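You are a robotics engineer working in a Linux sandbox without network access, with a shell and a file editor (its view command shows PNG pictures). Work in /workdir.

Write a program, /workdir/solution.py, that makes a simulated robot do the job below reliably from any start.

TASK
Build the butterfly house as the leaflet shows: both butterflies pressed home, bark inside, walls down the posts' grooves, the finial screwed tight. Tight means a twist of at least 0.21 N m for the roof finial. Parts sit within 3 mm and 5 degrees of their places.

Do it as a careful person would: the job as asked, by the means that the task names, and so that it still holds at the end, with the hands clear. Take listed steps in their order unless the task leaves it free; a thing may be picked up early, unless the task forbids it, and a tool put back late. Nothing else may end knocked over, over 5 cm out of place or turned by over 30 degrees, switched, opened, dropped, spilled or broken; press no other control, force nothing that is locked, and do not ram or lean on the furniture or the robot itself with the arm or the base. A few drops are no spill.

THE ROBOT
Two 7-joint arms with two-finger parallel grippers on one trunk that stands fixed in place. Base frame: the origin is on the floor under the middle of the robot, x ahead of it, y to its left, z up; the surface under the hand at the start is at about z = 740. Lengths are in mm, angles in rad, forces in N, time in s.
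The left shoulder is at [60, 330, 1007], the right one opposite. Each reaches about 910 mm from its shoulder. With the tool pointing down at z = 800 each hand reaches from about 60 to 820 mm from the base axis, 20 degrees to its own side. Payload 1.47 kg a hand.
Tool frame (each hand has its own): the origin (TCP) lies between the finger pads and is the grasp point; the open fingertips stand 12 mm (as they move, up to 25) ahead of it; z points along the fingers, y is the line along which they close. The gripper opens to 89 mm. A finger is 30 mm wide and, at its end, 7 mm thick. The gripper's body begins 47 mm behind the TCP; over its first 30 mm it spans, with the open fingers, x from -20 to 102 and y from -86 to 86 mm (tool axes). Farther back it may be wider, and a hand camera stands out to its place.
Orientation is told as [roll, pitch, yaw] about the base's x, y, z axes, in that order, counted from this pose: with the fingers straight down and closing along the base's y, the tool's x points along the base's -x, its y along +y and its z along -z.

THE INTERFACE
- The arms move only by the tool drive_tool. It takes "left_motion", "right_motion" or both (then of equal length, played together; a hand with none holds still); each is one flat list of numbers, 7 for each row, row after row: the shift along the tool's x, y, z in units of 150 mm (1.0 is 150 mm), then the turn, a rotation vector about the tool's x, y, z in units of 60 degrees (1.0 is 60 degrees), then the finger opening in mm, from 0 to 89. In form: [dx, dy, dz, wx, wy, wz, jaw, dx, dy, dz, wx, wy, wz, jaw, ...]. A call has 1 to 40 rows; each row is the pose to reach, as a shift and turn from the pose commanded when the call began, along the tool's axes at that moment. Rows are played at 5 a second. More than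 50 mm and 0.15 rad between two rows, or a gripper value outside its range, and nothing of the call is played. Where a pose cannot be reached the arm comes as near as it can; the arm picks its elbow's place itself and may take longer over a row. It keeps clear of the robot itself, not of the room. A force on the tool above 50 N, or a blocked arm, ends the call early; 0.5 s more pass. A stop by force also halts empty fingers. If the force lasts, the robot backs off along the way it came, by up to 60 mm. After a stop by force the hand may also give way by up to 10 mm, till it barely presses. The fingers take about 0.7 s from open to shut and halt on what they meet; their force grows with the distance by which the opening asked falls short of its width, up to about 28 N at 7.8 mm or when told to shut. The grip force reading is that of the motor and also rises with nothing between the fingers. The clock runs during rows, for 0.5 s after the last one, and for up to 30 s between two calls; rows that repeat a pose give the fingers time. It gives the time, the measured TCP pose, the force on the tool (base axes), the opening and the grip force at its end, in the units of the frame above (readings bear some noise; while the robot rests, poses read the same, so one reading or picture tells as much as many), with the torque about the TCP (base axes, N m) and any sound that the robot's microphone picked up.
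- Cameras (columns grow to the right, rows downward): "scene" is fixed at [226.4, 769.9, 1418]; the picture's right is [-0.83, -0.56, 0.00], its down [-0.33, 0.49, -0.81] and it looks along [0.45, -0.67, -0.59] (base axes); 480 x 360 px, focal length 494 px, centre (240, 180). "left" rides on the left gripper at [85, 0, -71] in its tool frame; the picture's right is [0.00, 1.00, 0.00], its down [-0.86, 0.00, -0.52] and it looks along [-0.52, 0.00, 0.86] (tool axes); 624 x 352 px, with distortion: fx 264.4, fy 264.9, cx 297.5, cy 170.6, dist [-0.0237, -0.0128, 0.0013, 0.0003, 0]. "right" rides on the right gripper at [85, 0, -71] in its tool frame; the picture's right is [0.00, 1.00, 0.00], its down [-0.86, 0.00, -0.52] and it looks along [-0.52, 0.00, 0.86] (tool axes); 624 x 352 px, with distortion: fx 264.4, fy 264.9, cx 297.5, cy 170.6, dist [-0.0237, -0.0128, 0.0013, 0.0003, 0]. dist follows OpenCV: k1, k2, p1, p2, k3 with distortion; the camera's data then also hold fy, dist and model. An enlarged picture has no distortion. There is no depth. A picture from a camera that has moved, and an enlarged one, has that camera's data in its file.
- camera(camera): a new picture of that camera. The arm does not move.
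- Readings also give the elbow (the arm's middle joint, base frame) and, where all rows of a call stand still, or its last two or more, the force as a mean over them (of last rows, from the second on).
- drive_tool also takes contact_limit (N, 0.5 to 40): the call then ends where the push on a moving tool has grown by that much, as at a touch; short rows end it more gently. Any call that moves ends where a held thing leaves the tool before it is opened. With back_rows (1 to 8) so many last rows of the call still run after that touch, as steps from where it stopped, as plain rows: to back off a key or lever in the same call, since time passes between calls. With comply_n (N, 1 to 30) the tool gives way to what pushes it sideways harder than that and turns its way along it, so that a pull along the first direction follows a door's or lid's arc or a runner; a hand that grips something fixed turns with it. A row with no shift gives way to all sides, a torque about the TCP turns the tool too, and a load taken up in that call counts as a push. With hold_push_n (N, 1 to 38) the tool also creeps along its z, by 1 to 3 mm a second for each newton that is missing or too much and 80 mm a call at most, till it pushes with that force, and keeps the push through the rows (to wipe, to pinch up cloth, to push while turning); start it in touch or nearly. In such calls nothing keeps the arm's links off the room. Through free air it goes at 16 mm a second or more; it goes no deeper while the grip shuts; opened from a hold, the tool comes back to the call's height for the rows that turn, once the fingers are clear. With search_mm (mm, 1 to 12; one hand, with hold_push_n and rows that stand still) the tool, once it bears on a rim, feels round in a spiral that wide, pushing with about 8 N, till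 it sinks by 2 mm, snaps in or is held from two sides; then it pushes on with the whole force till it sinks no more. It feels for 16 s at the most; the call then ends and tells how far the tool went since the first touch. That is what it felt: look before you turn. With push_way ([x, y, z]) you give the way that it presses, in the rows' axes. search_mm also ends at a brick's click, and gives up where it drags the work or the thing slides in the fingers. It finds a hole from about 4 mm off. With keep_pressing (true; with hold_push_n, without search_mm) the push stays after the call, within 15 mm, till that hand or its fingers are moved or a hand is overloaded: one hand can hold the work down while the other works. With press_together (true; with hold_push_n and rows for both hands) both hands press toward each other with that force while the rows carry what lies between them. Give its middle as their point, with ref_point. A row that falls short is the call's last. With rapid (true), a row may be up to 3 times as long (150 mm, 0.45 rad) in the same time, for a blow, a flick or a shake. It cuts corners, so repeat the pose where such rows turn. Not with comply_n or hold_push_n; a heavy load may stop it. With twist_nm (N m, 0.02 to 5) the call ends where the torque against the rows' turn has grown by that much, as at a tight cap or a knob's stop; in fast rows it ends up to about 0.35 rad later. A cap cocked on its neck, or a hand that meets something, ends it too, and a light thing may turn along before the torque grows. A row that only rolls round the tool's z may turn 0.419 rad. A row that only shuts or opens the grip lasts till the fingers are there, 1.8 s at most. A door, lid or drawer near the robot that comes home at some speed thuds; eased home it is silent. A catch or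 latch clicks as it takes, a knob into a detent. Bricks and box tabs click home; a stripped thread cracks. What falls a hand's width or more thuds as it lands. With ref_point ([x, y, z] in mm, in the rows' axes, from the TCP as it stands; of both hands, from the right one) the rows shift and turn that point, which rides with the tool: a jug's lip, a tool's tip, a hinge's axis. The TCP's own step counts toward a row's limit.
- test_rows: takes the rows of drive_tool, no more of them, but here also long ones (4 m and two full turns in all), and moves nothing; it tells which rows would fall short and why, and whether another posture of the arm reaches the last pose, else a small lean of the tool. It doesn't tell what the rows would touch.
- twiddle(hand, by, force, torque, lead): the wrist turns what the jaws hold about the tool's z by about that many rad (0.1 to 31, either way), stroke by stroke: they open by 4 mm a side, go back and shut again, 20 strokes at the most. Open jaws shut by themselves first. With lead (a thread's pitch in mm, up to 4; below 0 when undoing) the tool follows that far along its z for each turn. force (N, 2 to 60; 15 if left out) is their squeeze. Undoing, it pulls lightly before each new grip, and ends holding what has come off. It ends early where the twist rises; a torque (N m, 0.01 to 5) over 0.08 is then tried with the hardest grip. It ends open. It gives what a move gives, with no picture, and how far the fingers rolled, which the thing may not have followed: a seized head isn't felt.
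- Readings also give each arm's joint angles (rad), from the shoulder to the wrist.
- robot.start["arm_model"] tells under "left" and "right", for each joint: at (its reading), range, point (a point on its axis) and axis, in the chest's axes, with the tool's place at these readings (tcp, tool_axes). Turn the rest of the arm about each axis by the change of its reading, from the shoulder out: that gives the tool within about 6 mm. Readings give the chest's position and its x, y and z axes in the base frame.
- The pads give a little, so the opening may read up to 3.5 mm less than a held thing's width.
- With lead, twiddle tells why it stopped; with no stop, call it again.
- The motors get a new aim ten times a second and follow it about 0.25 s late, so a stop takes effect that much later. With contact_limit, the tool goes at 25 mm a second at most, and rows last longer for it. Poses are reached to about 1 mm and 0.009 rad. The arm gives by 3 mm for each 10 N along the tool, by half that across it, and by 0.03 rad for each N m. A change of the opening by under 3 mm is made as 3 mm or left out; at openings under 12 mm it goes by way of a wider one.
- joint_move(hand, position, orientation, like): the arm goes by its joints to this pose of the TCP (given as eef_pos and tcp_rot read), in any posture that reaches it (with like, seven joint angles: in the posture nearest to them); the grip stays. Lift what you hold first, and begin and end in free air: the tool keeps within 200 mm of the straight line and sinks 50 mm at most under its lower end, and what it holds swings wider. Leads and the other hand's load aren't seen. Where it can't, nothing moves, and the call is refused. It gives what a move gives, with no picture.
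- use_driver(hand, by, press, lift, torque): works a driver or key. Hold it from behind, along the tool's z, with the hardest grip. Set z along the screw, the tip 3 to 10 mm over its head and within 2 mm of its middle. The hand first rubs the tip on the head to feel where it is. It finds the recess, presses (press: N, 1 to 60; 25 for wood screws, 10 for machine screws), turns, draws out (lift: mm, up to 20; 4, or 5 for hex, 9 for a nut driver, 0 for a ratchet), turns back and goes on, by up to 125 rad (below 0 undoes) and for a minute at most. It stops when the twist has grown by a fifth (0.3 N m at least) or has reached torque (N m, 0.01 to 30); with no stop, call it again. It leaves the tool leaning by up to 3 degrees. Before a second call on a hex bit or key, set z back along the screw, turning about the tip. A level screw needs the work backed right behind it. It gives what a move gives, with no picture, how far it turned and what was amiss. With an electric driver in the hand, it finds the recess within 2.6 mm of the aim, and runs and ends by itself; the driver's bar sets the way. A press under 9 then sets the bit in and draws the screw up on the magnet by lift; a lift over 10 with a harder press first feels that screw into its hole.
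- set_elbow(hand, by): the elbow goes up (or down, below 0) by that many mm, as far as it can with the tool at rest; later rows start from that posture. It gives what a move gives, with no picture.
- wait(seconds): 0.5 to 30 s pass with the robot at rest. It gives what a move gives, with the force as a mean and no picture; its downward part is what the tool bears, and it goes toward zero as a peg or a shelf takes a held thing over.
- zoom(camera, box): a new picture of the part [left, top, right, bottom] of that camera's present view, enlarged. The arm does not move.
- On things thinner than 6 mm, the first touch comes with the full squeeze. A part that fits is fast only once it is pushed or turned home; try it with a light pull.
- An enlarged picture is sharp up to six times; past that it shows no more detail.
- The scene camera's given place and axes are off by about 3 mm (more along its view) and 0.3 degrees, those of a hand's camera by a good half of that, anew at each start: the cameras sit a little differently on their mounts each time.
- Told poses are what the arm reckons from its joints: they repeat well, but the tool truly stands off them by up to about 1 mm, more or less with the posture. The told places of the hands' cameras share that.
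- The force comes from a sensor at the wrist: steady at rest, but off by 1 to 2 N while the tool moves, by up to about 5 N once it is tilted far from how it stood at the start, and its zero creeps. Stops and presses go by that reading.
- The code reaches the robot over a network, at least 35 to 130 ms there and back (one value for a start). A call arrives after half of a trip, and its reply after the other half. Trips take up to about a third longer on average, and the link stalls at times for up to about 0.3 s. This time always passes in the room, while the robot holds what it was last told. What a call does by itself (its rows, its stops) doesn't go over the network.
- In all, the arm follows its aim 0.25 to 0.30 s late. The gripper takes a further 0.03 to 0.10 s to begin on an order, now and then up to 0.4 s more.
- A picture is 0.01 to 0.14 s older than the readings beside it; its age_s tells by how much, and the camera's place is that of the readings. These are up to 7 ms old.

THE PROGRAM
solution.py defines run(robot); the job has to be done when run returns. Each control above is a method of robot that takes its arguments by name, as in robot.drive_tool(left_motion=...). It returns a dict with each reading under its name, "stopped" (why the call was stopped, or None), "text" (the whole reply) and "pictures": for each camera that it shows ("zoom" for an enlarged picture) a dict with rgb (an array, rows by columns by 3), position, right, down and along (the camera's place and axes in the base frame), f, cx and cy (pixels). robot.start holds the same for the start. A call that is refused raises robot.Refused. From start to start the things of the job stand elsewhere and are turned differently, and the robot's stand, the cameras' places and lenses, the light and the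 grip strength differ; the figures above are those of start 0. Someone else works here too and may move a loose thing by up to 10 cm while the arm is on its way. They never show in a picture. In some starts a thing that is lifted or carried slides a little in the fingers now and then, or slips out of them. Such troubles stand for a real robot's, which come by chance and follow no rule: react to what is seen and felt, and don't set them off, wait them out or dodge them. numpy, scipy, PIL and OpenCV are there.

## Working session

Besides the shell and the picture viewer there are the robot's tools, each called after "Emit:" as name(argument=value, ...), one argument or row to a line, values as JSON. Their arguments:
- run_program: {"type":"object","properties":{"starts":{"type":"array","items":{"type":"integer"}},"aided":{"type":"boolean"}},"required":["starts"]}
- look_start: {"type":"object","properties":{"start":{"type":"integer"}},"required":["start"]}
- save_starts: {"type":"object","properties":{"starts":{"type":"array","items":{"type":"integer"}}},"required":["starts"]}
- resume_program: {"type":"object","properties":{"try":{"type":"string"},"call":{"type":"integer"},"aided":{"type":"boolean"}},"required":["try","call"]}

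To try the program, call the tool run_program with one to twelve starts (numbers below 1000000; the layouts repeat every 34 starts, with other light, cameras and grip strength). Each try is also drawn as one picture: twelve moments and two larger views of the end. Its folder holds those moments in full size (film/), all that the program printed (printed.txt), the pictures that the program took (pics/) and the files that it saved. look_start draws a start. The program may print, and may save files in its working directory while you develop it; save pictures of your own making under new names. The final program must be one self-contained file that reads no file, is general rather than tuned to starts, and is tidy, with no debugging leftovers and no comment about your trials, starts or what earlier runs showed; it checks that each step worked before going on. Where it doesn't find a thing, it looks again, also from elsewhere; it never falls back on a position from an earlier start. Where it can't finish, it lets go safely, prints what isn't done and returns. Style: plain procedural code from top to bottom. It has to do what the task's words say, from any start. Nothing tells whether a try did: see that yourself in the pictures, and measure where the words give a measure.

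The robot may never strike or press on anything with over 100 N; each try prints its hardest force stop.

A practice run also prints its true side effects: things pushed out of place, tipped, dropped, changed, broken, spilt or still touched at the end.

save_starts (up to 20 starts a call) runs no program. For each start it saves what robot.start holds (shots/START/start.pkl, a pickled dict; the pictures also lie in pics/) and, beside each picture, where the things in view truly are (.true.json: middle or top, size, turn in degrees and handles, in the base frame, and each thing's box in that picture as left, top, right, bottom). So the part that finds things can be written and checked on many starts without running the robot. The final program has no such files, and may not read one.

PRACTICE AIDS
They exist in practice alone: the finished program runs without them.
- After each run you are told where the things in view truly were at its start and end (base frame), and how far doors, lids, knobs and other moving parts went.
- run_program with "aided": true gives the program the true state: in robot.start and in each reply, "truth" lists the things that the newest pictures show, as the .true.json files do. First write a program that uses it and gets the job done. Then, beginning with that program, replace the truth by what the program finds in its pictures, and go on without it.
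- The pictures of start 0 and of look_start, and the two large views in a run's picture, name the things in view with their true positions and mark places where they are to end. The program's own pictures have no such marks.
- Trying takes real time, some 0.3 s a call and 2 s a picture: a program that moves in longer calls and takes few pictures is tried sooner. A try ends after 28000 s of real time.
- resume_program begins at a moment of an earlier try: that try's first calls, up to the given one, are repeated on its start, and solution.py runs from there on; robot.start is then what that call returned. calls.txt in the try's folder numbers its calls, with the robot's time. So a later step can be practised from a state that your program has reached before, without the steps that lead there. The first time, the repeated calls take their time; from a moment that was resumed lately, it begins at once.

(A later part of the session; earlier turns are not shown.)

```bash
cd /workdir; cat src/e_find.py
```

```text
# ---------------------------------------------------------------- finding things

# Brightness, red less green and green less blue (logarithms, counted from the bench's wood), and their spreads.
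TINTS = {"wood": (-0.08, -0.01, 0, 0.3, 0.03, 0.04), "ivory": (0.1, -0.11, -0.16, 0.35, 0.04, 0.06),
         "slate": (-0.5, -0.22, -0.25, 0.3, 0.04, 0.04), "pink": (-0.45, 0.41, -0.34, 0.3, 0.08, 0.07),
         "teal": (-0.75, -0.75, -0.12, 0.4, 0.2, 0.08), "yellow": (-0.4, 0.1, 0.9, 0.3, 0.08, 0.3),
         "cedar": (-0.35, 0.25, 0.19, 0.25, 0.05, 0.06), "red": (-0.66, 0.87, -0.07, 0.3, 0.16, 0.08),
         "brown": (-1.2, 0.17, 0.05, 0.4, 0.09, 0.07), "copper": (-0.6, 0.52, 0.45, 0.6, 0.17, 0.22),
         "green": (-0.68, -0.7, 0.45, 0.35, 0.25, 0.17), "navy": (-0.8, -0.33, -0.7, 0.45, 0.18, 0.25),
         "black": (-1.4, -0.05, -0.1, 0.45, 0.08, 0.14)}
# How much each tint speaks for a colour that is made up of several.
MIXES = {"orange": dict(copper=1, cedar=1, black=0.5, brown=0.5, navy=-2), "black": dict(black=1, brown=0.7),
         "blue": dict(navy=1, slate=0.5, black=0.5, copper=-2, cedar=-1), "pine": dict(wood=0, ivory=0, cedar=0),
         "copper": dict(copper=1, cedar=0.7, red=0.5, brown=0.3), "brown": dict(brown=1, black=0.3),
         "ivory": dict(ivory=1, wood=-0.1)}
BEARINGS = np.array([(np.sqrt(1 - z * z) * np.cos(2.4 * k), np.sqrt(1 - z * z) * np.sin(2.4 * k), z)
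                     for k, z in enumerate(np.linspace(-0.997, 0.997, 300))])
# Where the hands look from: x, y to the hand's own side, heading and lean.
STATIONS = ((575, 230, 0, 28), (500, 160, 35, 30), (640, 400, -25, 30), (690, 170, 0, 38), (480, 330, -10, 12))


def backdrop(view, known):
    """For each pixel, the depth and the colour of what is known to be there."""
    height, width = view["rgb"].shape[:2]
    grid = np.stack(np.meshgrid(np.arange(0.5, width, 2), np.arange(0.5, height, 2)), -1)
    rays = np.dstack([(grid - view["centre"]) / view["f"], np.ones(grid.shape[:2])]) @ view["from base"][:3, :3]
    x, y, _ = (view["eye"] + rays * (TABLE - view["eye"][2]) / np.minimum(rays[..., 2:], -0.01)).transpose(2, 0, 1)
    depth, colour = np.full(x.shape, 5000.0), np.where((x > 400) & (x < LEAFLET) & (np.abs(y) < 560), "wood", "ivory").astype(object)
    for solids, T, widen in known + view["blockers"]:
        for piece in solids:
            pixels, ahead = project(view, at(T, piece["points"]))
            (left, top), (right, bottom) = (np.array([pixels.min(0) - 8, pixels.max(0) + 10]) / 2).clip(0, width).astype(int)
            patch = np.s_[top:bottom, left:right]
            if ahead.max() > 1 and rays[patch].size:
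                normals = piece["planes"][:, :3] @ T[:3, :3].T
                rate = rays[patch] @ normals.T + 1e-9
                t = (1.5 - piece["planes"][:, 3] - normals @ (view["eye"] - T[:3, 3])) / rate
                enter, leave = np.where(rate < 0, t, 0).max(-1), np.where(rate > 0, t, 5000).min(-1)
                hit = (enter < leave) & (enter < depth[patch]) & (leave > 15)
                depth[patch][hit], colour[patch][hit] = enter[hit], piece["colour"]
    return (np.repeat(np.repeat(v, 2, 0), 2, 1)[:height, :width] for v in (depth, colour))


def evidence(view, colours, known):
    """For each colour a map that is 1 where the picture shows it unlooked for and -1 where it shows the backdrop."""
    if "shares" not in view:
        log = np.log((view["smooth"] + 10) / (NOW["wood"][view["hand"]] + 10)).astype(np.float32)
        tint = np.stack([log.mean(-1), log[..., 0] - log[..., 1], log[..., 1] - log[..., 2]], -1)
        likely = {name: (1 + (((tint - np.float32(v[:3])) / np.float32(v[3:])) ** 2).sum(-1) / 6) ** -5 / np.prod(v[3:])
                  for name, v in TINTS.items()}
        total = sum(likely.values()) + 0.3
        view["shares"] = {name: value / total for name, value in likely.items()}
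    depth, behind = backdrop(view, known)
    masks = {name: np.zeros(depth.shape, bool) for name in TINTS}
    for colour in set(behind[::2, ::2].ravel()):
        for name, weight in MIXES.get(colour, {colour: 1}).items():
            if name in TINTS and weight >= 0.5:
                masks[name] |= behind == colour
    maps = []
    for colour in colours:
        mix = MIXES.get(colour, {colour: 1})
        maps.append(-0.3 + sum(share * (0.3 + np.where(masks[name], min(0, mix.get(name, -1)), mix.get(name, -0.3)))
                               for name, share in view["shares"].items()))
    return np.pad(np.array(maps), ((0, 0), (1, 1), (1, 1))), np.pad(depth, 1)


def colour_scorer(model, views, known):
    """A function that tells for poses how much of a thing's colour they account for, and how purely; and the pixels
    of its rarest colour, as rays, with the points of the model that have that colour."""
    few = slice(None, None, len(model["skin"]) // 200 + 1)
    skin, normal, area = (model[key][few] for key in ("skin", "normal", "area"))
    colours, index = np.unique(model["colour"][few], return_inverse=True)
    sights = [(view, *evidence(view, colours, known)) for view in views]
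    if "bare" not in model:
        covered = hidden(np.tile(skin, (len(BEARINGS), 1)), np.repeat(BEARINGS * 2000, len(skin), 0), [(model["solids"], np.eye(4), -0.1)])
        model["bare"] = ~covered.reshape(len(BEARINGS), -1) | (BEARINGS @ normal.T < 0.02)

    def score(poses):
        R, place = poses[:, :3, :3], poses[:, None, :3, 3]
        points, total, seen = skin @ R.transpose(0, 2, 1) + place, 0, area.sum() / 50
        for view, maps, depths in sights:
            pixels, depth = project(view, points)
            x, y = np.rint(pixels + 1).clip(0, np.array(depths.shape[::-1]) - 1).astype(int).transpose(2, 0, 1)
            toward = unit((view["eye"] - place) @ R - skin)
            weight = (toward * normal).sum(-1).clip(0) * area * (depth < depths[y, x] + 6) \
                * model["bare"][(toward.mean(1) @ BEARINGS.T).argmax(1)]
            total, seen = total + (maps[index, y, x] * weight).sum(1), seen + weight.sum(1)
        return total / (area.sum() / 4 * len(views)), total / seen

    counts = sum((maps > 0.5).sum((1, 2)) for _, maps, _ in sights) + 1e9 * (np.bincount(index) < 0.1 * len(index))
    key = np.where(counts < 8, np.inf, counts).argmin()
    rays = []
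    for view, maps, _ in sights:
        pixels = np.argwhere(maps[key] > 0.5)[:, ::-1] - 1
        ways = np.c_[(pixels - view["centre"]) / view["f"], np.ones(len(pixels))] @ view["from base"][:3, :3]
        rays.append(np.c_[np.tile(view["eye"], (len(ways), 1)), ways][ways[:, 2] < -0.1])
    return score, np.concatenate(rays), skin[index == key]


def on_rays(rays, heights):
    return rays[:, :3] + rays[:, 3:] * ((heights - rays[:, 2]) / rays[:, 5])[:, None]


def seats_for(thing):
    """The seats of racks and house that a part could be in: each with its base and its pose there."""
    seats = [(rack, T) for rack in things_of(*SEATS) for kinds, T in SEATS[rack["kind"]] if thing["kind"] in kinds]
    seats += [(things_of("floor")[0], T) for step in STEPS for kind, T, _ in step if kind == thing["kind"]]
    return [(base, T) for base, T in seats if base["pose"] is not None
            and all(t is thing or norm((t["seat"] - T)[:3, 3]) > 8 for t in members(base))]


def nearness(thing, points):
    """How near points are (0 to 1) to where a thing was lost."""
    return 0 if thing["was"] is None else np.exp(-(norm((points - thing["was"][:3, 3])[..., :2]) / 180) ** 2)


def candidates(thing, model, views, known):
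    """Likely poses of a thing, the best first: its score, the pose, and whether it rests flat or in a seat."""
    kind, middle = thing["kind"], model["middle"]
    score, rays, skin = colour_scorer(model, views, known)
    poses = [base["pose"] @ T @ yawed(yaw) for base, T in seats_for(thing) for yaw in range(0, 360, 20 if kind in BUTTERFLIES else 360)]
    found = [(score(T[None])[0][0] + 0.05, T, True) for T in poses]
    spots = on_rays(rays, TABLE + 25)
    cell, crowd = np.unique(np.rint(spots[:, :2] / model["size"] * 3), axis=0, return_inverse=True, return_counts=True)[1:]
    chance = (spots[:, 0] > 350) * (spots[:, 0] < LEAFLET - 6) * (np.abs(spots[:, 1]) < 850) \
        * np.minimum(1, 25 / crowd[cell.ravel()]) * (1 + 4 * nearness(thing, spots))
    rests = [resting(kind, *rest)[:3, :3] for rest in RESTS.get(kind, ((0, 0),))]
    classes = [([rest], True) for rest in rests] + [(rests + [np.eye(3)], False)] * (kind not in SEATS and (kind != "floor" or "grasp" in thing))
    corners = model["corners"][::len(model["corners"]) // 100 + 1]
    others = obstacles(thing, *members(thing)) * (kind not in SEATS)
    for turns, flat in classes if chance.any() else ():
        count = 1200 if flat else 3000
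        tilt = RNG.normal(size=(count, 3)) * (0.5, 0.45, 0) * (RNG.random((count, 3)) < 0.7) * (not flat)
        R = spin(2, RNG.uniform(-np.pi, np.pi, count)) @ rot(tilt) @ RNG.choice(turns, count)
        height = TABLE - (R[:, 2] @ corners.T).min(1) + 20 * (RNG.random(count) < 0.3) * (not flat)
        points = np.einsum("nij,nj->ni", R, RNG.choice(skin, count))
        tries = np.tile(np.eye(4), (count, 1, 1))
        tries[:, :3, :3] = R
        tries[:, :3, 3] = on_rays(rays[RNG.choice(len(rays), count, p=chance / chance.sum())], height + points[:, 2]) - points
        scores = score(tries)[0] - 9 * (clearance(placed(tries, np.r_[middle, 0][None]), others, 1.0, -np.inf) < 0)
        for _ in range(4):
            best = tries[scores.argmax()]
            scores[(norm(tries[:, :3, :3] @ middle + tries[:, :3, 3] - at(best, middle)) < 0.3 * model["size"])
                   & ((tries[:, :3, :3] * best[:3, :3]).sum((1, 2)) > 2.4)] = -9
            for shrink in (1, 0.6, 0.35, 0.2) if flat else (1, 0.7, 0.5, 0.35, 0.25, 0.15, 0.1):
                steps = RNG.normal(size=(80, 6)) * shrink * (np.arange(80) > 0)[:, None] \
                    * np.r_[0.08 * model["size"] * np.array([1, 1, not flat]), 0.22 * np.array([not flat, not flat, 1])]
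                near = np.tile(best, (80, 1, 1))
                near[:, :3, :3] = rot(steps[:, 3:]) @ best[:3, :3]
                near[:, :3, 3] = at(best, middle) + steps[:, :3] - near[:, :3, :3] @ middle
                near[:, 2, 3] = np.maximum(near[:, 2, 3], TABLE - (near[:, 2, :3] @ corners.T).min(1))
                rated = score(near)[0]
                best = near[rated.argmax()]
            room = clearance(placed(best, part_balls(kind)), others, 20.0, -np.inf)
            if room > -9 and (flat or room < 12) and at(best, middle)[0] < LEAFLET:
                found.append((rated.max() * (1 + 0.3 * nearness(thing, at(best, middle))) - 0.06 * (not flat), best, flat))
    return sorted(found, key=lambda c: -c[0])


def twins(kind, T):
    """The poses that look nearly the same as this one."""
    poses = [T]
    if kind in ("floor", "bark rack"):
        poses.append(T @ turned(np.eye(4), Z * np.pi, SHAPES[kind]["middle"]))
    if kind == "post rack":
        poses += [T @ pose((x, 0, 0)) for x in (-50, 50)]
    if kind == "post":
        poses += [T @ yawed(yaw) for yaw in (90, 180, 270)]
    if T[2, 2] < 0.8 and kind in ("post", "cup", "side wall", "front wall"):
        poses += [upended(kind, U) for U in poses]
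    return poses


def sees(hand, point):
    x, y, z = at(inv(tool(hand) @ CAMERA), point)
    return abs(x) < z and -0.6 * z < y < 0.6 * z and not hidden(point[None], at(tool(hand), CAMERA[:3, 3]), arm_blockers(OTHER[hand]))[0]


def close_views(hand, kind, T):
    """An enlarged view of a thing and, if it is tall, one of its top."""
    corners = SHAPES[kind]["corners"]
    views = [zoom(hand, at(T, np.r_[corners, corners + 150 * Z * (kind in SEATS)]), 1.15 + 25 / SHAPES[kind]["size"])]
    if kind in LONG:
        views.append(zoom(hand, at(T, corners[corners[:, 2] > corners[:, 2].max() - 12]), 1.7))
    return views


def loose_errors(model, T, shift):
    """Standard errors for a thing that may lie in any way: each turn moves its skin by about as much as the shift."""
    skin = model["skin"] - model["middle"]
    radii = np.sqrt((skin ** 2).sum(1).mean() - (skin ** 2).mean(0))
    return np.kron(np.eye(2), T[:3, :3]) @ np.diag(np.r_[[shift] * 3, np.minimum(shift / radii, 0.25)])


def level_errors(thing, model, T, shift):
    """Standard errors for a thing that rests flat or in a seat."""
    tilt = 0.25 if thing["kind"] in BIG else 1.5 if T[2, 2] > 0.9 or thing["kind"] not in SMALL else 4
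    return doubt(shift, tilt, min(12, 130 * shift / model["size"]), 1.0)


def best_fit(fits):
    """Of rival fits, the one that accounts for most edges."""
    return max(fits, key=lambda fit: (fit["match"] - 0.3) * fit["length"] ** 0.5)


def has_its_colour(thing, T, views, known, least):
    """Whether a thing's colour is there, at least so purely and more than that of its like."""
    family = next((kinds for kinds in (WALLS, BUTTERFLIES) if thing["kind"] in kinds), ())
    purity = {kind: colour_scorer(SHAPES[kind], views, known)[0](T[None])[1][0] for kind in {thing["kind"], *family}}
    return purity[thing["kind"]] >= max(least, *purity.values())


def base_at(thing, T):
    """The rack or house in whose seat a part is at this pose, or None."""
    for base, seat in seats_for(thing):
        off = at(inv(base["pose"] @ seat), alike(thing["kind"], T, base["pose"] @ seat)[:3, 3])
        highest = 125 if thing["kind"] in WALLS and base["kind"] == "floor" else 13
        if norm(off[:2]) < 6 and -7 < off[2] < highest and abs(T[2, 2]) > 0.98:
            return base
    return None


def settle_in(thing, T):
    """Notes a thing's pose, and the seat that it is in."""
    base = base_at(thing, T)
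    seat_in(thing, base, alike(thing["kind"], T, base["pose"]) if base and T[2, 2] < 0 else T)


def fit_at(thing, model, T, flat, shift, views, known):
    """Fits a thing near a pose. A fit that floats in the air or sticks in another thing counts for less."""
    errors = level_errors(thing, model, T, shift) if flat else loose_errors(model, T, shift)
    fit = dict(fit_edges(model, T, errors, views, known, searches=2), flat=flat)
    if thing["kind"] not in SEATS and not base_at(thing, fit["pose"]):
        others = obstacles(thing, *members(thing), *things_of("leaflet"))
        fit["match"] -= 0.025 * max(0, abs(clearance(placed(fit["pose"], part_balls(thing["kind"])), others)) - 4)
    return fit


def fit_spot(thing, model, guess, views, cameras, known):
    """The best fit of a thing about a guessed pose. The less convincing that is, the more poses are tried."""
    kind, middle, fits = thing["kind"], at(guess[1], model["middle"]), []
    for count in (6 if kind in SMALL else 2, 8, 8):
        here = [c for c in candidates(thing, model, views[:cameras], known)
                if norm(at(c[1], model["middle"]) - middle) < 0.4 * model["size"]]
        if fits:
            rivals = [(T, flat, 3 if flat else 6) for _, T, flat in here[:count] + [c for c in here if base_at(thing, c[1])][:2]]
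        else:
            rivals = [(U, flat, shift) for _, T, flat in [c for c in here if c[0] > 0.7 * here[0][0]][:count] + [guess]
                      for U in twins(kind, T) for shift in (3, 8)[:1 + (kind in BIG)]]
        fits += [fit_at(thing, model, *rival, views, known) for rival in rivals]
        best = best_fit(fits)
        if best["match"] < 0.9:
            fits += [fit_at(thing, model, U, best["flat"], 3, views, known) for U in twins(kind, best["pose"])]
            fits += [fit_at(thing, model, best["pose"], False, shift, views, known) for shift in (2, 4, 6) if kind not in BIG]
        if not 0.3 < best_fit(fits)["match"] < (0.7 if kind in SMALL else 0.8) or kind in SEATS:
            break
    return best_fit(fits)


def find(thing, views, leniency):
    """Looks for a thing in overviews from where the hands stand, and checks the likely places in enlarged views."""
    kind, model, known = thing["kind"], model_of(thing), blockers(thing, *members(thing))
    ranked = candidates(thing, model, views, known)
    for _ in range(4):
        if thing["pose"] is not None or not ranked or ranked[0][0] < 0.08:
            return
        guess, middle = ranked[0], at(ranked[0][1], model["middle"])
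        ranked = [c for c in ranked if norm(at(c[1], model["middle"]) - middle) > 0.3 * model["size"]]
        hands = sorted((hand for hand in HANDS if sees(hand, middle)), key=lambda hand: -norm(tool(hand)[:3, 3] - middle))
        close = [view for hand in hands for view in close_views(hand, kind, guess[1])[:1 + (hand == hands[-1])]]
        if close:
            fit = fit_spot(thing, model, guess, close, len(hands), known)
            if fit["match"] + leniency > (0.55 if kind in BIG else 0.63 if kind in SMALL else 0.7) and fit["length"] > 150 \
                    and has_its_colour(thing, fit["pose"], close[:len(hands)], known, 0.3 if kind in ("cup", *LONG) else -0.1):
                settle_in(thing, fit["pose"])


def check_stock(rack):
    """Looks at each part that a rack should hold, and at how it is turned."""
    hand = min(HANDS, key=lambda h: norm(at(tool(h), CAMERA[:3, 3]) - rack["pose"][:3, 3]))
    for thing in members(rack):
        kind, known = thing["kind"], blockers(thing)
        views = close_views(hand, kind, thing["pose"])
        fit = best_fit(fit_edges(SHAPES[kind], T, doubt(1.2, 1.5, 1.5, 0.7), views, known, searches=2)
                       for T in twins(kind, thing["pose"]))
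        if fit["match"] > 0.45 and has_its_colour(thing, fit["pose"], views[:1], known, -0.1):
            seat_in(thing, rack, fit["pose"])
        else:
            lose(thing)


def overview(hand):
    """A view of the bench from a hand; the first one also gauges the camera and the light."""
    if hand not in NOW["gauged"] and not load(hand):
        error = mount_error(take_view(hand, (130, 200, 470, 352)))
        if error is not None:
            NOW["mount"][hand] = error
            NOW["gauged"].add(hand)
    view = take_view(hand, (45, 0, 555, 288))
    if hand not in NOW["wood"]:
        bench = np.array(list(itertools.product(range(430, 850, 10), range(-550, 550, 10), [TABLE])))
        pixels = project(view, bench)[0]
        x, y = pixels[in_picture(view, pixels) & ~hidden(bench, view["eye"], view["blockers"])].astype(int).T
        NOW["wood"][hand] = np.median(view["smooth"][y, x], axis=0)
    return view


def is_fixed(thing):
    return thing["done"] and thing["kind"] in ("finial", *BUTTERFLIES)


def lost():
    return [t for t in NOW["things"] if t["pose"] is None and t["base"] is None and not t["held"]]


def look_for_lost():
    """Checks what is known, then looks over the bench from more and more places until every thing is found."""
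    for number, (x, y, heading, lean) in enumerate(STATIONS):
        if number and not lost():
            break
        hands = [hand for hand in HANDS if not load(hand) or number > 1]
        for hand in hands:
            if not load(hand) and NOW["gap"][hand] < 89:
                set_gap(hand, 89)
            rise(hand)
        for hand in sorted(hands, key=lambda h: SIDE[h] * tool(h)[1, 3]) * 2:
            station = leaning((x, SIDE[hand] * y, 1150), SIDE[hand] * heading, lean, 180)
            with contextlib.suppress(Trouble):
                if load(hand):
                    park(hand)
                elif apart(tool(hand), station)[0] > 10:
                    go_to(hand, station)
        views = [overview(hand) for hand in HANDS]
        for thing in NOW["things"] if number == 0 else ():
            settled = is_fixed(thing) or thing["done"] and any(map(load, HANDS))
            if thing["pose"] is not None and not (thing["held"] or thing["kind"] == "leaflet" or settled):
                if is_gone(thing, sorted(HANDS, key=lambda hand: norm((tool(hand) - thing["pose"])[:3, 3]))):
                    lose(thing)
        for thing in NOW["things"]:
            if any(thing is t for t in lost()):
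                find(thing, views, 0.02 * number)
                if thing["kind"] in SEATS and thing["pose"] is not None:
                    check_stock(thing)
    return not lost()


# ---------------------------------------------------------------- keeping track of things

def at_rest(thing):
    """A thing's noted pose, made to agree with what it rests on; and whether it rests flat or in a seat."""
    kind, T = thing["kind"], thing["pose"]
    if thing["base"]:
        return at_rest(thing["base"])[0] @ thing["seat"], True
    up = T[:3, :3] @ np.rint(T[2, :3])
    tilt = np.arccos(T[2, 2].clip(-1, 1)) / DEG
    square = tilt < 3 or kind in LONG and unit(up)[2] > np.cos(3 * DEG) and norm(up) < 1.1
    U = turned(T, np.cross(up, Z), at(T, SHAPES[kind]["middle"] * (tilt >= 3))) if square else T
    height = at(U, SHAPES[kind]["corners"])[:, 2].min() - TABLE
    if abs(height) < 4 + square and (square or kind in SMALL and any(abs(tilt - rest[0]) < 4 for rest in RESTS[kind])):
        return shifted(U, -height * Z), True
    return T, False


def fit_anew(thing, views, shifts):
    """The best fit of a thing near its noted pose, of those that are tried with these standard errors."""
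    model, known = model_of(thing), blockers(thing, *members(thing))
    T, flat = at_rest(thing)
    fits = []
    for shift in shifts:
        if not fits or fits[0]["match"] < 0.8:
            errors = level_errors(thing, model, T, shift) if flat else loose_errors(model, T, shift)
            fits.append(fit_edges(model, T, errors, views, known, searches=2))
    return max(fits, key=lambda fit: fit["match"] + 0.03 * (fit is fits[0]))


def refit(thing, views):
    """Notes a thing's pose anew. Tells whether it is there."""
    fit = fit_anew(thing, views, (2, 6))
    if fit["match"] > 0.5:
        seat_in(thing, thing["base"], fit["pose"])
    return fit["match"] > 0.5


def is_gone(thing, hands):
    """Whether a thing has left its noted place, as far as these hands can see. A small shift is just noted."""
    gone = False
    for hand in hands:
        if sees(hand, at(thing["pose"], SHAPES[thing["kind"]]["skin"].mean(0))):
            fit = fit_anew(thing, close_views(hand, thing["kind"], thing["pose"])[:1], (3,))
            if fit["length"] > 200 and fit["match"] > 0.5:
                if not thing["base"] and apart(fit["pose"], thing["pose"])[0] > 6:
                    set_pose(thing, fit["pose"])
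                return False
            gone = gone or fit["length"] > 300 and fit["match"] < (0.3 if thing["base"] else 0.45)
    return gone


def check_ahead(hand, things):
    for thing in things:
        if is_gone(thing, (OTHER[hand], hand)):
            lose(thing)
            raise Trouble(f"the {thing['kind']} is not where it was")
```

```bash
cd /workdir; cat src/f_plan.py
```

```text
# ---------------------------------------------------------------- choosing grasps and places to change grip

# A handle: its centre, the axis along which the jaws close, the width there, and pairs of the tool's lean about that
# axis and how far the fingertips go past the centre. The shallow ones are for a part that lies flat.
HANDLES = {
    "floor": [((0, 0, 218), rot(Z * a * DEG) @ X, 6, ((0, 18), (20, 16), (-20, 16))) for a in (60, 90, 120)],
    "post": [((0, 0, z), axis, 20, [(side * lean, depth) for lean, depth in leans for side in (-1, 1) if lean or side > 0])
             for axis in (X, Y) for z, leans in ((137, ((0, 16), (22, 14), (45, 12))),
                                                 (128, ((45, -2), (65, 2), (90, 7.5))), (60, ((90, 7.5),)))],
    **dict.fromkeys(WALLS, [((0, 0, 129), X, 80, ((0, 9), (10, 8), (20, 7), (30, 6), (40, 5), (60, 5))),
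                            ((0, 0, 129), X, 80, ((90, 1.5), (70, -3))), ((0, 0, 50), X, 80, ((90, 1.5), (90, 10)))]),
    "bark": [((0, 0, 101), X, 40, ((0, 14), (20, 13), (35, 12), (50, 10), (70, 10), (90, 3), (65, -2.7), (45, -8.7))),
             ((10, 0, 104), Y, 10, ((35, 10), (50, 10), (70, 10))), ((0, 0, 35), X, 40, ((90, 3), (90, 10)))],
    "roof": [((0, 0, 60), X, 32, ((0, 11), (20, 6), (35, 2)))],
    "cup": [((0, 0, 22), X, 30, ((0, 7), (20, 2), (45, 2), (70, 4), (90, 10), (110, 4), (135, 2))),
            ((0, 0, 10), X, 30, ((135, 6), (180, 12)))],
    "finial": [((0, 0, 11), X, 28.6, ((0, 8), (70, 7), (90, 8), (110, 7), (130, 3))),
               ((0, 0, 15), X, 28.6, ((30, 5), (45, 2), (60, 4)))],
    **dict.fromkeys(BUTTERFLIES, [((0, 4, 54), X, 47.5, [(lean, 8) for lean in range(-100, 81, 20)]),
                                  ((0, 0, 33), X, 14, ((-90, 6), (90, 6), (-110, 5))), ((0, 0, 10), X, 13.4, ((-100, 4), (100, 4))),
                                  ((0, 1, 52), Y, 33.5, ((0, 12), (-20, 12), (20, 12), (-80, 6), (80, 6)))]),
}
TOPS = {**dict.fromkeys(BUTTERFLIES, 57.5), **dict.fromkeys(WALLS, 149)}
BACK_OFF = 60
RISE = 35
OVER_ROD = 135
# Where the hands may meet, and how far they lean forward there.
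MEETINGS = (((600, 0, 1090), 0), ((620, 0, 1090), 30), ((540, -100, 1070), 15), ((540, 100, 1070), 15), ((600, 0, 1140), 55))
ANYWHERE = dict(pose=pose((570, 0, TABLE)), place=dict(sunk=0), cost=50)


def odd_handles(kind):
    """Further handles, by which a part can be picked up however it has fallen."""
    if kind in BUTTERFLIES:
        leans = [(75, 2.5), (90, 2.5), (90, 5), (105, 2.5), (105, 5), (120, 2), (145, 8), (165, 8)]
        return [(13 * Z, rot(Z * a * DEG) @ X, 13.4, leans) for a in range(0, 360, 15)]
    (half_x, half_y, length), handles = SHAPES[kind]["corners"].max(0), []
    for axis, width, half in ((X, 2 * half_x, half_y), (Y, 2 * half_y, half_x)) if kind in LONG else ():
        inset = min(half, 10)
        for z, side in itertools.product(np.linspace(24, length - 18, 6), (1, -1) if kind == "post" else (1,)):
            leans = [(side * lean, (inset - 1.5 - 13 * abs(np.cos(lean * DEG))) / np.sin(lean * DEG)) for lean in (70, 90, 110)]
            leans += [(side * lean, 9) for lean in (50, 70, 90, 110, 130)]
            handles.append((z * Z - side * (half - inset) * np.cross(Z, axis), axis, width, leans))
        for z, ahead in ((length - 12, 0), (22, 180)):
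            handles.append((z * Z, axis, width, [(ahead + lean, 6) for lean in (-30, 0, 30)]))
    return handles


@functools.cache
def grasps(kind, odd=False, slack=14):
    """The ways to hold a part: the tool's pose in the part's frame, the openings, and how awkward that is."""
    found = []
    for centre, axis, width, leans in odd_handles(kind) if odd else HANDLES[kind]:
        for (lean, depth), side in itertools.product(leans, (1, -1)):
            if lean == 0 and side < 0 and kind in SYMMETRY:
                continue
            z = rot(axis * lean * DEG) @ -Z
            H = pose(centre + z * (depth - tip_reach(width)), np.c_[np.cross(side * axis, z), side * axis, z])
            foot = at(inv(H @ CAMERA), (0, 0, 0))
            hidden_foot = abs(foot[1]) > 0.6 * foot[2] or unit(at(H, CAMERA[:3, 3]))[2] > np.cos(12 * DEG)
            awkward = 6 - depth / 4 + norm(centre - SHAPES[kind]["middle"]) / 50 if odd \
                else abs(lean) / 25 + 1.5 * hidden_foot + max(0, -depth) / 4
            found.append(dict(tool=H, width=width, open=min(89, round(width) + slack), lean=abs(lean), odd=odd,
                              number=(odd, len(found)), cost=awkward + 14 - slack))
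    return found


def held_grasp(thing):
    return dict(thing["grasp"], tool=inv(thing["grip"]))


def spot(kind, T, base, sunk, drops=(0,)):
    """A place for a part: its alike poses, what it sits in and how deep. Drops are heights to let it slide from."""
    turns = np.arange(0, 360, 360 / SYMMETRY.get(kind, 1))
    if len(turns) > 4 and abs(T[2, 2]) < 0.8:
        turns = np.add.outer((0, 180), (0, -12, 12, -24, 24)).ravel() - np.arctan2(T[2, 0], T[2, 1]) / DEG
    poses = [T @ yawed(turn) for turn in turns]
    if kind in ("bark", "back wall") and T[2, 2] < 0.8:
        poses += [upended(kind, U) for U in poses]
    return dict(poses=poses, base=base, sunk=sunk, drops=drops, cost=0)


def origin(base):
    return base["pose"] if base else np.eye(4)


def present_pose(thing):
    return at_rest(thing)[0] if thing["kind"] in LONG and not (thing["base"] or thing["held"]) else thing["pose"]


def present_spot(thing):
    deep = thing["base"] is not None and thing["base"]["kind"] == "floor" and thing["kind"] in ("roof", "finial")
    return spot(thing["kind"], present_pose(thing), thing["base"], TABLE + 244 - thing["pose"][2, 3] if deep else 10)


def tool_path(grasp, T, rise):
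    """The tool's poses at a part, backed off from it and raised with it."""
    U = T @ grasp["tool"]
    return [U, U @ pose((0, 0, -BACK_OFF)), shifted(U, rise * Z)]


def room_for(grasp, path, others):
    """The least room that the gripper has along such a path."""
    there, back, raised = path
    opened = np.array([shifted(there, k * (back - there)[:3, 3]) for k in (0, 0.3, 0.6, 1)])
    shut = np.array([shifted(there, k * (raised - there)[:3, 3]) for k in (0, 0.15, 0.5, 1)])
    room = clearance(placed(opened[0], gripper_balls(grasp["open"])), others, 6.0)
    if room > -3:
        room = min(clearance(placed(poses, gripper_balls(gap)), others, 6.0).min()
                   for poses, gap in ((opened, grasp["open"]), (shut, round(grasp["width"]))))
    return room


def foot_of(kind, T):
    corners = SHAPES[kind]["corners"]
    return at(T, corners[corners[:, 2] < 15])


def way_at(thing, place, hand, grasp):
    """The best way for a hand to take or leave a part at a place with a grasp, or None."""
    others, ways = obstacles(thing, *members(thing)) + place.get("arm", []), []
    for T in place["poses"]:
        if (T @ grasp["tool"])[2, 2] > 0.2:
            continue
        for drop in place["drops"]:
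            path = tool_path(grasp, shifted(T, drop * Z), place["sunk"] + RISE - drop)
            if not within_reach(hand, path):
                break
            room = room_for(grasp, path, others)
            if room > 0:
                arm = reach(hand, path, others)
                if arm:
                    mouth = foot_of(thing["kind"], shifted(T, (place["sunk"] + 10) * Z))[::3]
                    unseen = hidden(mouth, at(path[2], CAMERA[:3, 3]), blockers(thing)).mean() if place["base"] else 0
                    failures = sum(0.6 + 1.5 * (number == grasp["number"]) for used, number in thing["failed"] if used == hand)
                    ways.append(dict(hand=hand, grasp=grasp, pose=T, seat=inv(origin(place["base"])) @ T, drop=drop,
                                     postures=arm[0], place=place,
                                     cost=arm[1] + grasp["cost"] / 2 + place["cost"] + 2 / (room + 1) + drop / 20
                                     + 2 * unseen + failures))
                break
    return cheapest(ways)


def cost(chain):
    """What a chain of ways to take and to leave a part costs, with the turns of the wrist between them."""
    return sum(way["cost"] for way in chain) + sum(abs(pick["postures"][2, 6] - drop["postures"][2, 6]) / 3
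                                                   for pick, drop in zip(chain[::2], chain[1::2])
                                                   if "postures" in pick and "postures" in drop)


def cheapest(ways):
    return min(filter(None, ways), key=lambda way: way["cost"], default=None)


def is_free(thing, T, base):
    """Whether a part has room at this pose in a base."""
    others = [t for t in obstacles(thing, base) if t["base"] is not base]
    return clearance(placed(T, part_balls(thing["kind"])), others, 1.0, -np.inf) > 0 \
        and all(norm((t["pose"] - T)[:3, 3]) > 8 for t in members(base) if t is not thing)


def table_spots(thing, rest, others, count):
    """The roomiest spots on the table for a part that rests in this way."""
    grid = np.array(list(itertools.product(range(470, 760, 25), range(-450, 451, 25), [TABLE])))
    balls = placed(np.array([shifted(rest, point) for point in grid]), part_balls(thing["kind"])[::3])
    room = clearance(balls, others, 75.0, -np.inf)
    merit = room - np.abs(grid[:, 1]) / 20 - np.abs(grid[:, 0] - 560) / 10
    merit[(room < 15) | (balls[..., 0].min(1) < 425)] = -np.inf
    for rank in range(count):
        if np.isfinite(merit.max()):
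            best = grid[merit.argmax()]
            merit[norm(grid - best) < 105] = -np.inf
            yield dict(spot(thing["kind"], shifted(rest, best), None, 0), cost=rank / 12)


def standing_places(thing, *reserved):
    """Free seats in the racks and free spots on the table where a part can be stood and taken anew."""
    kind, places = thing["kind"], []
    yaws = range(0, 360, {"post": 90, **dict.fromkeys(BUTTERFLIES, 45)}.get(kind, 360))
    for rack in things_of(*SEATS):
        for kinds, seat in SEATS[rack["kind"]] if rack["pose"] is not None else ():
            if kind in kinds and is_free(thing, rack["pose"] @ seat, rack):
                places += [spot(kind, rack["pose"] @ seat @ yawed(yaw), rack, 20 - seat[2, 3]) for yaw in yaws]
    if kind in ("cup", "finial", "roof"):
        places += table_spots(thing, np.eye(4), obstacles(thing) + list(reserved), 14)
    return places


def lying_places(thing, *reserved):
    """Free spots on the table where a part can be laid and taken anew."""
    kind, others = thing["kind"], obstacles(thing) + list(reserved)
    rests = [resting(kind, *rest) for rest in RESTS.get(kind, ())[:2] if 0 < rest[0] < 180]
    return [place for rest in rests for yaw in range(0, 360, 45) for place in table_spots(thing, yawed(yaw) @ rest, others, 3)]


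def hand_over_ways(thing, giver, taker):
    """The way for one hand to hold out a part and the way for the other to take it, or None. The hands meet in a V."""
    (hand, grasp), (other, second) = giver, taker
    A, B = grasp["tool"], second["tool"]
    if hand == other or not -0.85 < A[:3, 2] @ B[:3, 2] < 0.65 or any(
            clearance(placed(B, gripper_balls(gap, True)), [gripper_at(A, width)], 6.0, -np.inf) < 5
            for gap, width in ((second["open"], round(grasp["width"])), (round(second["width"]), grasp["open"]))):
        return None
    down, across = unit(A[:3, 2] + B[:3, 2]), unit(A[:3, 2] - B[:3, 2]) * SIDE[other]
    level = pose(turn=np.array([np.cross(down, across), across, -down])) @ pose(-(A + B)[:3, 3] / 2)
    for place, lean in MEETINGS:
        T = pose(place, rot(-Y * lean * DEG)) @ level
        meeting = dict(spot(thing["kind"], T, None, -RISE), poses=[T], cost=1)
        if clearance(placed(T, part_balls(thing["kind"])), obstacles(thing), 50.0) > 35:
            offer = way_at(thing, meeting, hand, grasp)
            way = offer and way_at(thing, dict(meeting, arm=arm_at(hand, offer["postures"][0])[1:]), other, second)
            if way:
                return [offer, way]
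    return None


def will_do(kind, grasp):
    """Whether a grasp serves for a part's last move: the finial is turned, a butterfly pressed."""
    if kind in BUTTERFLIES:
        return grasp["width"] == 33.5 and grasp["lean"] < 30
    return not grasp["odd"] and (kind != "finial" or grasp["tool"][2, 2] < -np.cos(4 * DEG))


def moves_to(thing, places):
    """All single moves that bring a part to one of these places."""
    picks = filter(None, (way_at(thing, present_spot(thing), hand, grasp) for hand in HANDS for grasp in grasps(thing["kind"])))
    return [(pick, drop) for pick in picks for place in places
            for drop in [way_at(thing, place, pick["hand"], pick["grasp"])] if drop]


def can_carry(thing, pick, drop):
    """Whether a part and what sits in it have a free way from where they are taken to where they are left."""
    H = pick["grasp"]["tool"]
    groups = [gripper_balls(pick["grasp"]["open"], True)] + load_balls(thing, inv(H), -(pick["pose"] @ H)[2, :3])
    return find_way(pick["hand"], pick["postures"][2], drop["postures"][2], groups,
                    obstacles(thing, *members(thing)), sway_of(thing), 4) is not None


def route(thing, goal, effort):
    """The cheapest way to bring a part to its goal: a list of (way to take, way to leave).

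    Effort 0 allows one move, 1 up to four, and 2 odd grasps as well. With 3 the part is just put down anywhere else."""
    kind = thing["kind"]
    holds = [(hand, grasp) for hand in HANDS for grasp in grasps(kind)]
    fresh = range(len(holds))
    if thing["held"]:
        holds.append((thing["held"], held_grasp(thing)))
    elif effort > 1 and not thing["base"]:
        holds += [(hand, grasp) for hand in HANDS for sort in ((True, 14), (False, 7), (True, 7)) for grasp in grasps(kind, *sort)]
    places = [present_spot(thing), goal]

    @functools.cache
    def way(place, hold):
        if place == 0 and thing["held"]:
            return dict(cost=0) if hold == len(holds) - 1 else None
        return way_at(thing, places[place], *holds[hold])

    @functools.cache
    def numbers(means):
        first = len(places)
        places.extend(means(thing))
        return range(first, len(places))

    def extended(chains, wanted, means):
        longer = {}
        if means is hand_over_ways:
            for hold, before in itertools.product(wanted, sorted(chains, key=lambda hold: cost(chains[hold]))):
                if hold not in longer and (ways := hand_over_ways(thing, holds[before], holds[hold])):
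                    longer[hold] = chains[before] + ways
            return longer
        for place in numbers(means):
            arrivals = [chain + [way(place, hold)] for hold, chain in chains.items() if way(place, hold)]
            for hold in wanted if arrivals else ():
                if way(place, hold):
                    chain = min(arrivals, key=cost) + [way(place, hold)]
                    longer[hold] = min(longer.get(hold, chain), chain, key=cost)
        return longer

    last = [hold for hold, (hand, grasp) in enumerate(holds)
            if will_do(kind, grasp) and thing["failed"].count((hand, grasp["number"])) < 2 and way(1, hold)]
    chains = {hold: [way(0, hold)] for hold in range(len(holds)) if last and way(0, hold)}
    if effort == 3:
        return [(min(chains.values(), key=cost)[0], ANYWHERE)] if chains and not thing["base"] else []
    ends = {hold: chain for hold, chain in chains.items() if hold in last}
    all_means = [standing_places] + [hand_over_ways] * (kind in LONG + BUTTERFLIES) + [lying_places] * (kind in SMALL)
    unreached, last = [hold for hold in fresh if hold not in chains], [hold for hold in last if hold in fresh]
    for more in (2, 1, 0) if effort and last else ():
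        chains = dict(sorted(chains.items(), key=lambda item: cost(item[1]))[:24])
        for means in all_means:
            ends = ends or extended(chains, last, means)
        if more and not ends:
            chains = {hold: chain for means in all_means[::-1] for hold, chain in extended(chains, unreached, means).items()}
            unreached = [hold for hold in unreached if hold not in chains]
    chain = min((chain + [way(1, hold)] for hold, chain in ends.items()), key=cost, default=[])
    return list(zip(chain[::2], chain[1::2]))


def ways_to_press(thing, home):
    """The ways in which a hand can push on a part's top with its shut fingertips; upright if it can, else leaning."""
    above = max(0, (thing["pose"] - home)[2, 3])
    for leans in ((0,), (20, -20)):
        ways = []
        for lean, turn, hand in itertools.product(leans, range(0, 360, 30), HANDS):
            H = pose(TOPS[thing["kind"]] * Z, rot(X * lean * DEG) @ DOWN) @ pose((0, 6.6 * np.sign(lean), -tip_reach(0)))
            ways.append(way_at(thing, dict(spot(thing["kind"], home, None, above + 10), poses=[home @ yawed(turn)]), hand,
                               dict(tool=H, width=0, open=0, cost=0, number=None)))
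        if any(ways):
            break
    return list(filter(None, ways))


def way_to_drag(thing):
    """How shut fingertips can drag a part, by its top, to where it has more room: the hand, its poses and its postures."""
    kind, T, others = thing["kind"], thing["pose"], obstacles(thing)
    skin, balls, middle = at(T, SHAPES[kind]["skin"]), placed(T, part_balls(kind)), at(T, SHAPES[kind]["middle"])
    shifts = np.array([length * rot(Z * heading * DEG) @ X for heading in range(0, 360, 15) for length in (45, 70, 100)])
    rooms = clearance(balls + np.multiply.outer(np.linspace(0, 1, 7), np.c_[shifts, 0 * shifts[:, 0]])[:, :, None], others, 55.0, -np.inf)
    merit = rooms[-1] - norm(middle + shifts - (middle + shifts).clip((500, -350, 0), (680, 350, 2000))) / 3 - norm(shifts) / 10
    merit[(rooms.min(0) < np.minimum(rooms[0], 0) - 1.5) | (middle[0] + shifts[:, 0] < 445)] = -np.inf
    low_end = T[:3, 2] * SHAPES[kind]["size"] * (kind in LONG) * (-0.3 if T[2, 2] > 0 else 0.3)
    points = [np.r_[p[:2], skin[norm((skin - p)[:, :2]) < 14, 2].max()] for p in (middle, middle + low_end, middle - low_end)]
    for by, point in itertools.product(shifts[np.argsort(-merit)[:min(12, np.isfinite(merit).sum())]], points):
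        ways = []
        for heading, lean, hand in itertools.product(range(0, 360, 30), (0, 25), HANDS):
            U = leaning(point, heading, lean, 180) @ pose((0, 0, -tip_reach(0)))
            path = [U, shifted(U, BACK_OFF * Z), shifted(U, by / 2), shifted(U, by), shifted(U, by + BACK_OFF * Z)]
            if within_reach(hand, path) and clearance(placed(np.array(path), gripper_balls(0, True)), others, 2.0, -np.inf).min() > 0:
                if arm := reach(hand, path, others):
                    ways.append(dict(hand=hand, pose=U, by=by, postures=arm[0], cost=arm[1] + lean / 10))
        if ways:
            return cheapest(ways)
    return None


def way_to_right(thing, home):
    """How one fingertip of an open hand can draw the top of a leaning strip of bark back over its slot."""
    others, top = obstacles(thing), SHAPES["bark"]["corners"][:, 2].max()
    by, skin = at(home, top * Z) - at(thing["pose"], top * Z), dots(gripper_solids(89), 4)
    for tilts in ([np.eye(3)], [rot(rot(Z * heading * DEG) @ X * 9 * DEG) for heading in range(0, 360, 45)]):
        poses = np.array([pose(at(thing["pose"], (along, 0, top)), tilt @ (home @ yawed(yaw))[:3, :3] @ DOWN)
                          @ pose((0, side * 47.8, -tip_reach(89))) for tilt in tilts for yaw in range(0, 360, 15)
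                          for along in (-24, -20, -15, 0, 15, 20, 24) for side in (-1, 1)])
        rooms = np.full(len(poses), 9.0)
        for share, height in itertools.product((0, 1), range(0, 100, 20)):
            balls = placed(poses[rooms > 1.5], np.c_[skin, 0 * skin[:, 0]]) + np.r_[share * by + height * Z, 0]
            rooms[rooms > 1.5] = np.minimum(rooms[rooms > 1.5], clearance(balls, others, 9.0, rod=0))
        ways = []
        for k, hand in itertools.product(np.argsort(-rooms)[:min(40, (rooms > 1.5).sum())], HANDS):
            if arm := reach(hand, [poses[k], shifted(poses[k], OVER_ROD * Z), shifted(poses[k], by)], others):
                ways.append(dict(hand=hand, pose=poses[k], by=by, postures=arm[0], cost=arm[1] + 12 / rooms[k]))
        if ways:
            return cheapest(ways)
    return None


def goal_for(seat, floor):
    kind, T, sunk = seat
    return spot(kind, floor["pose"] @ T, floor, sunk, (33, 39, 46, 56) if kind in WALLS else (0,))
```

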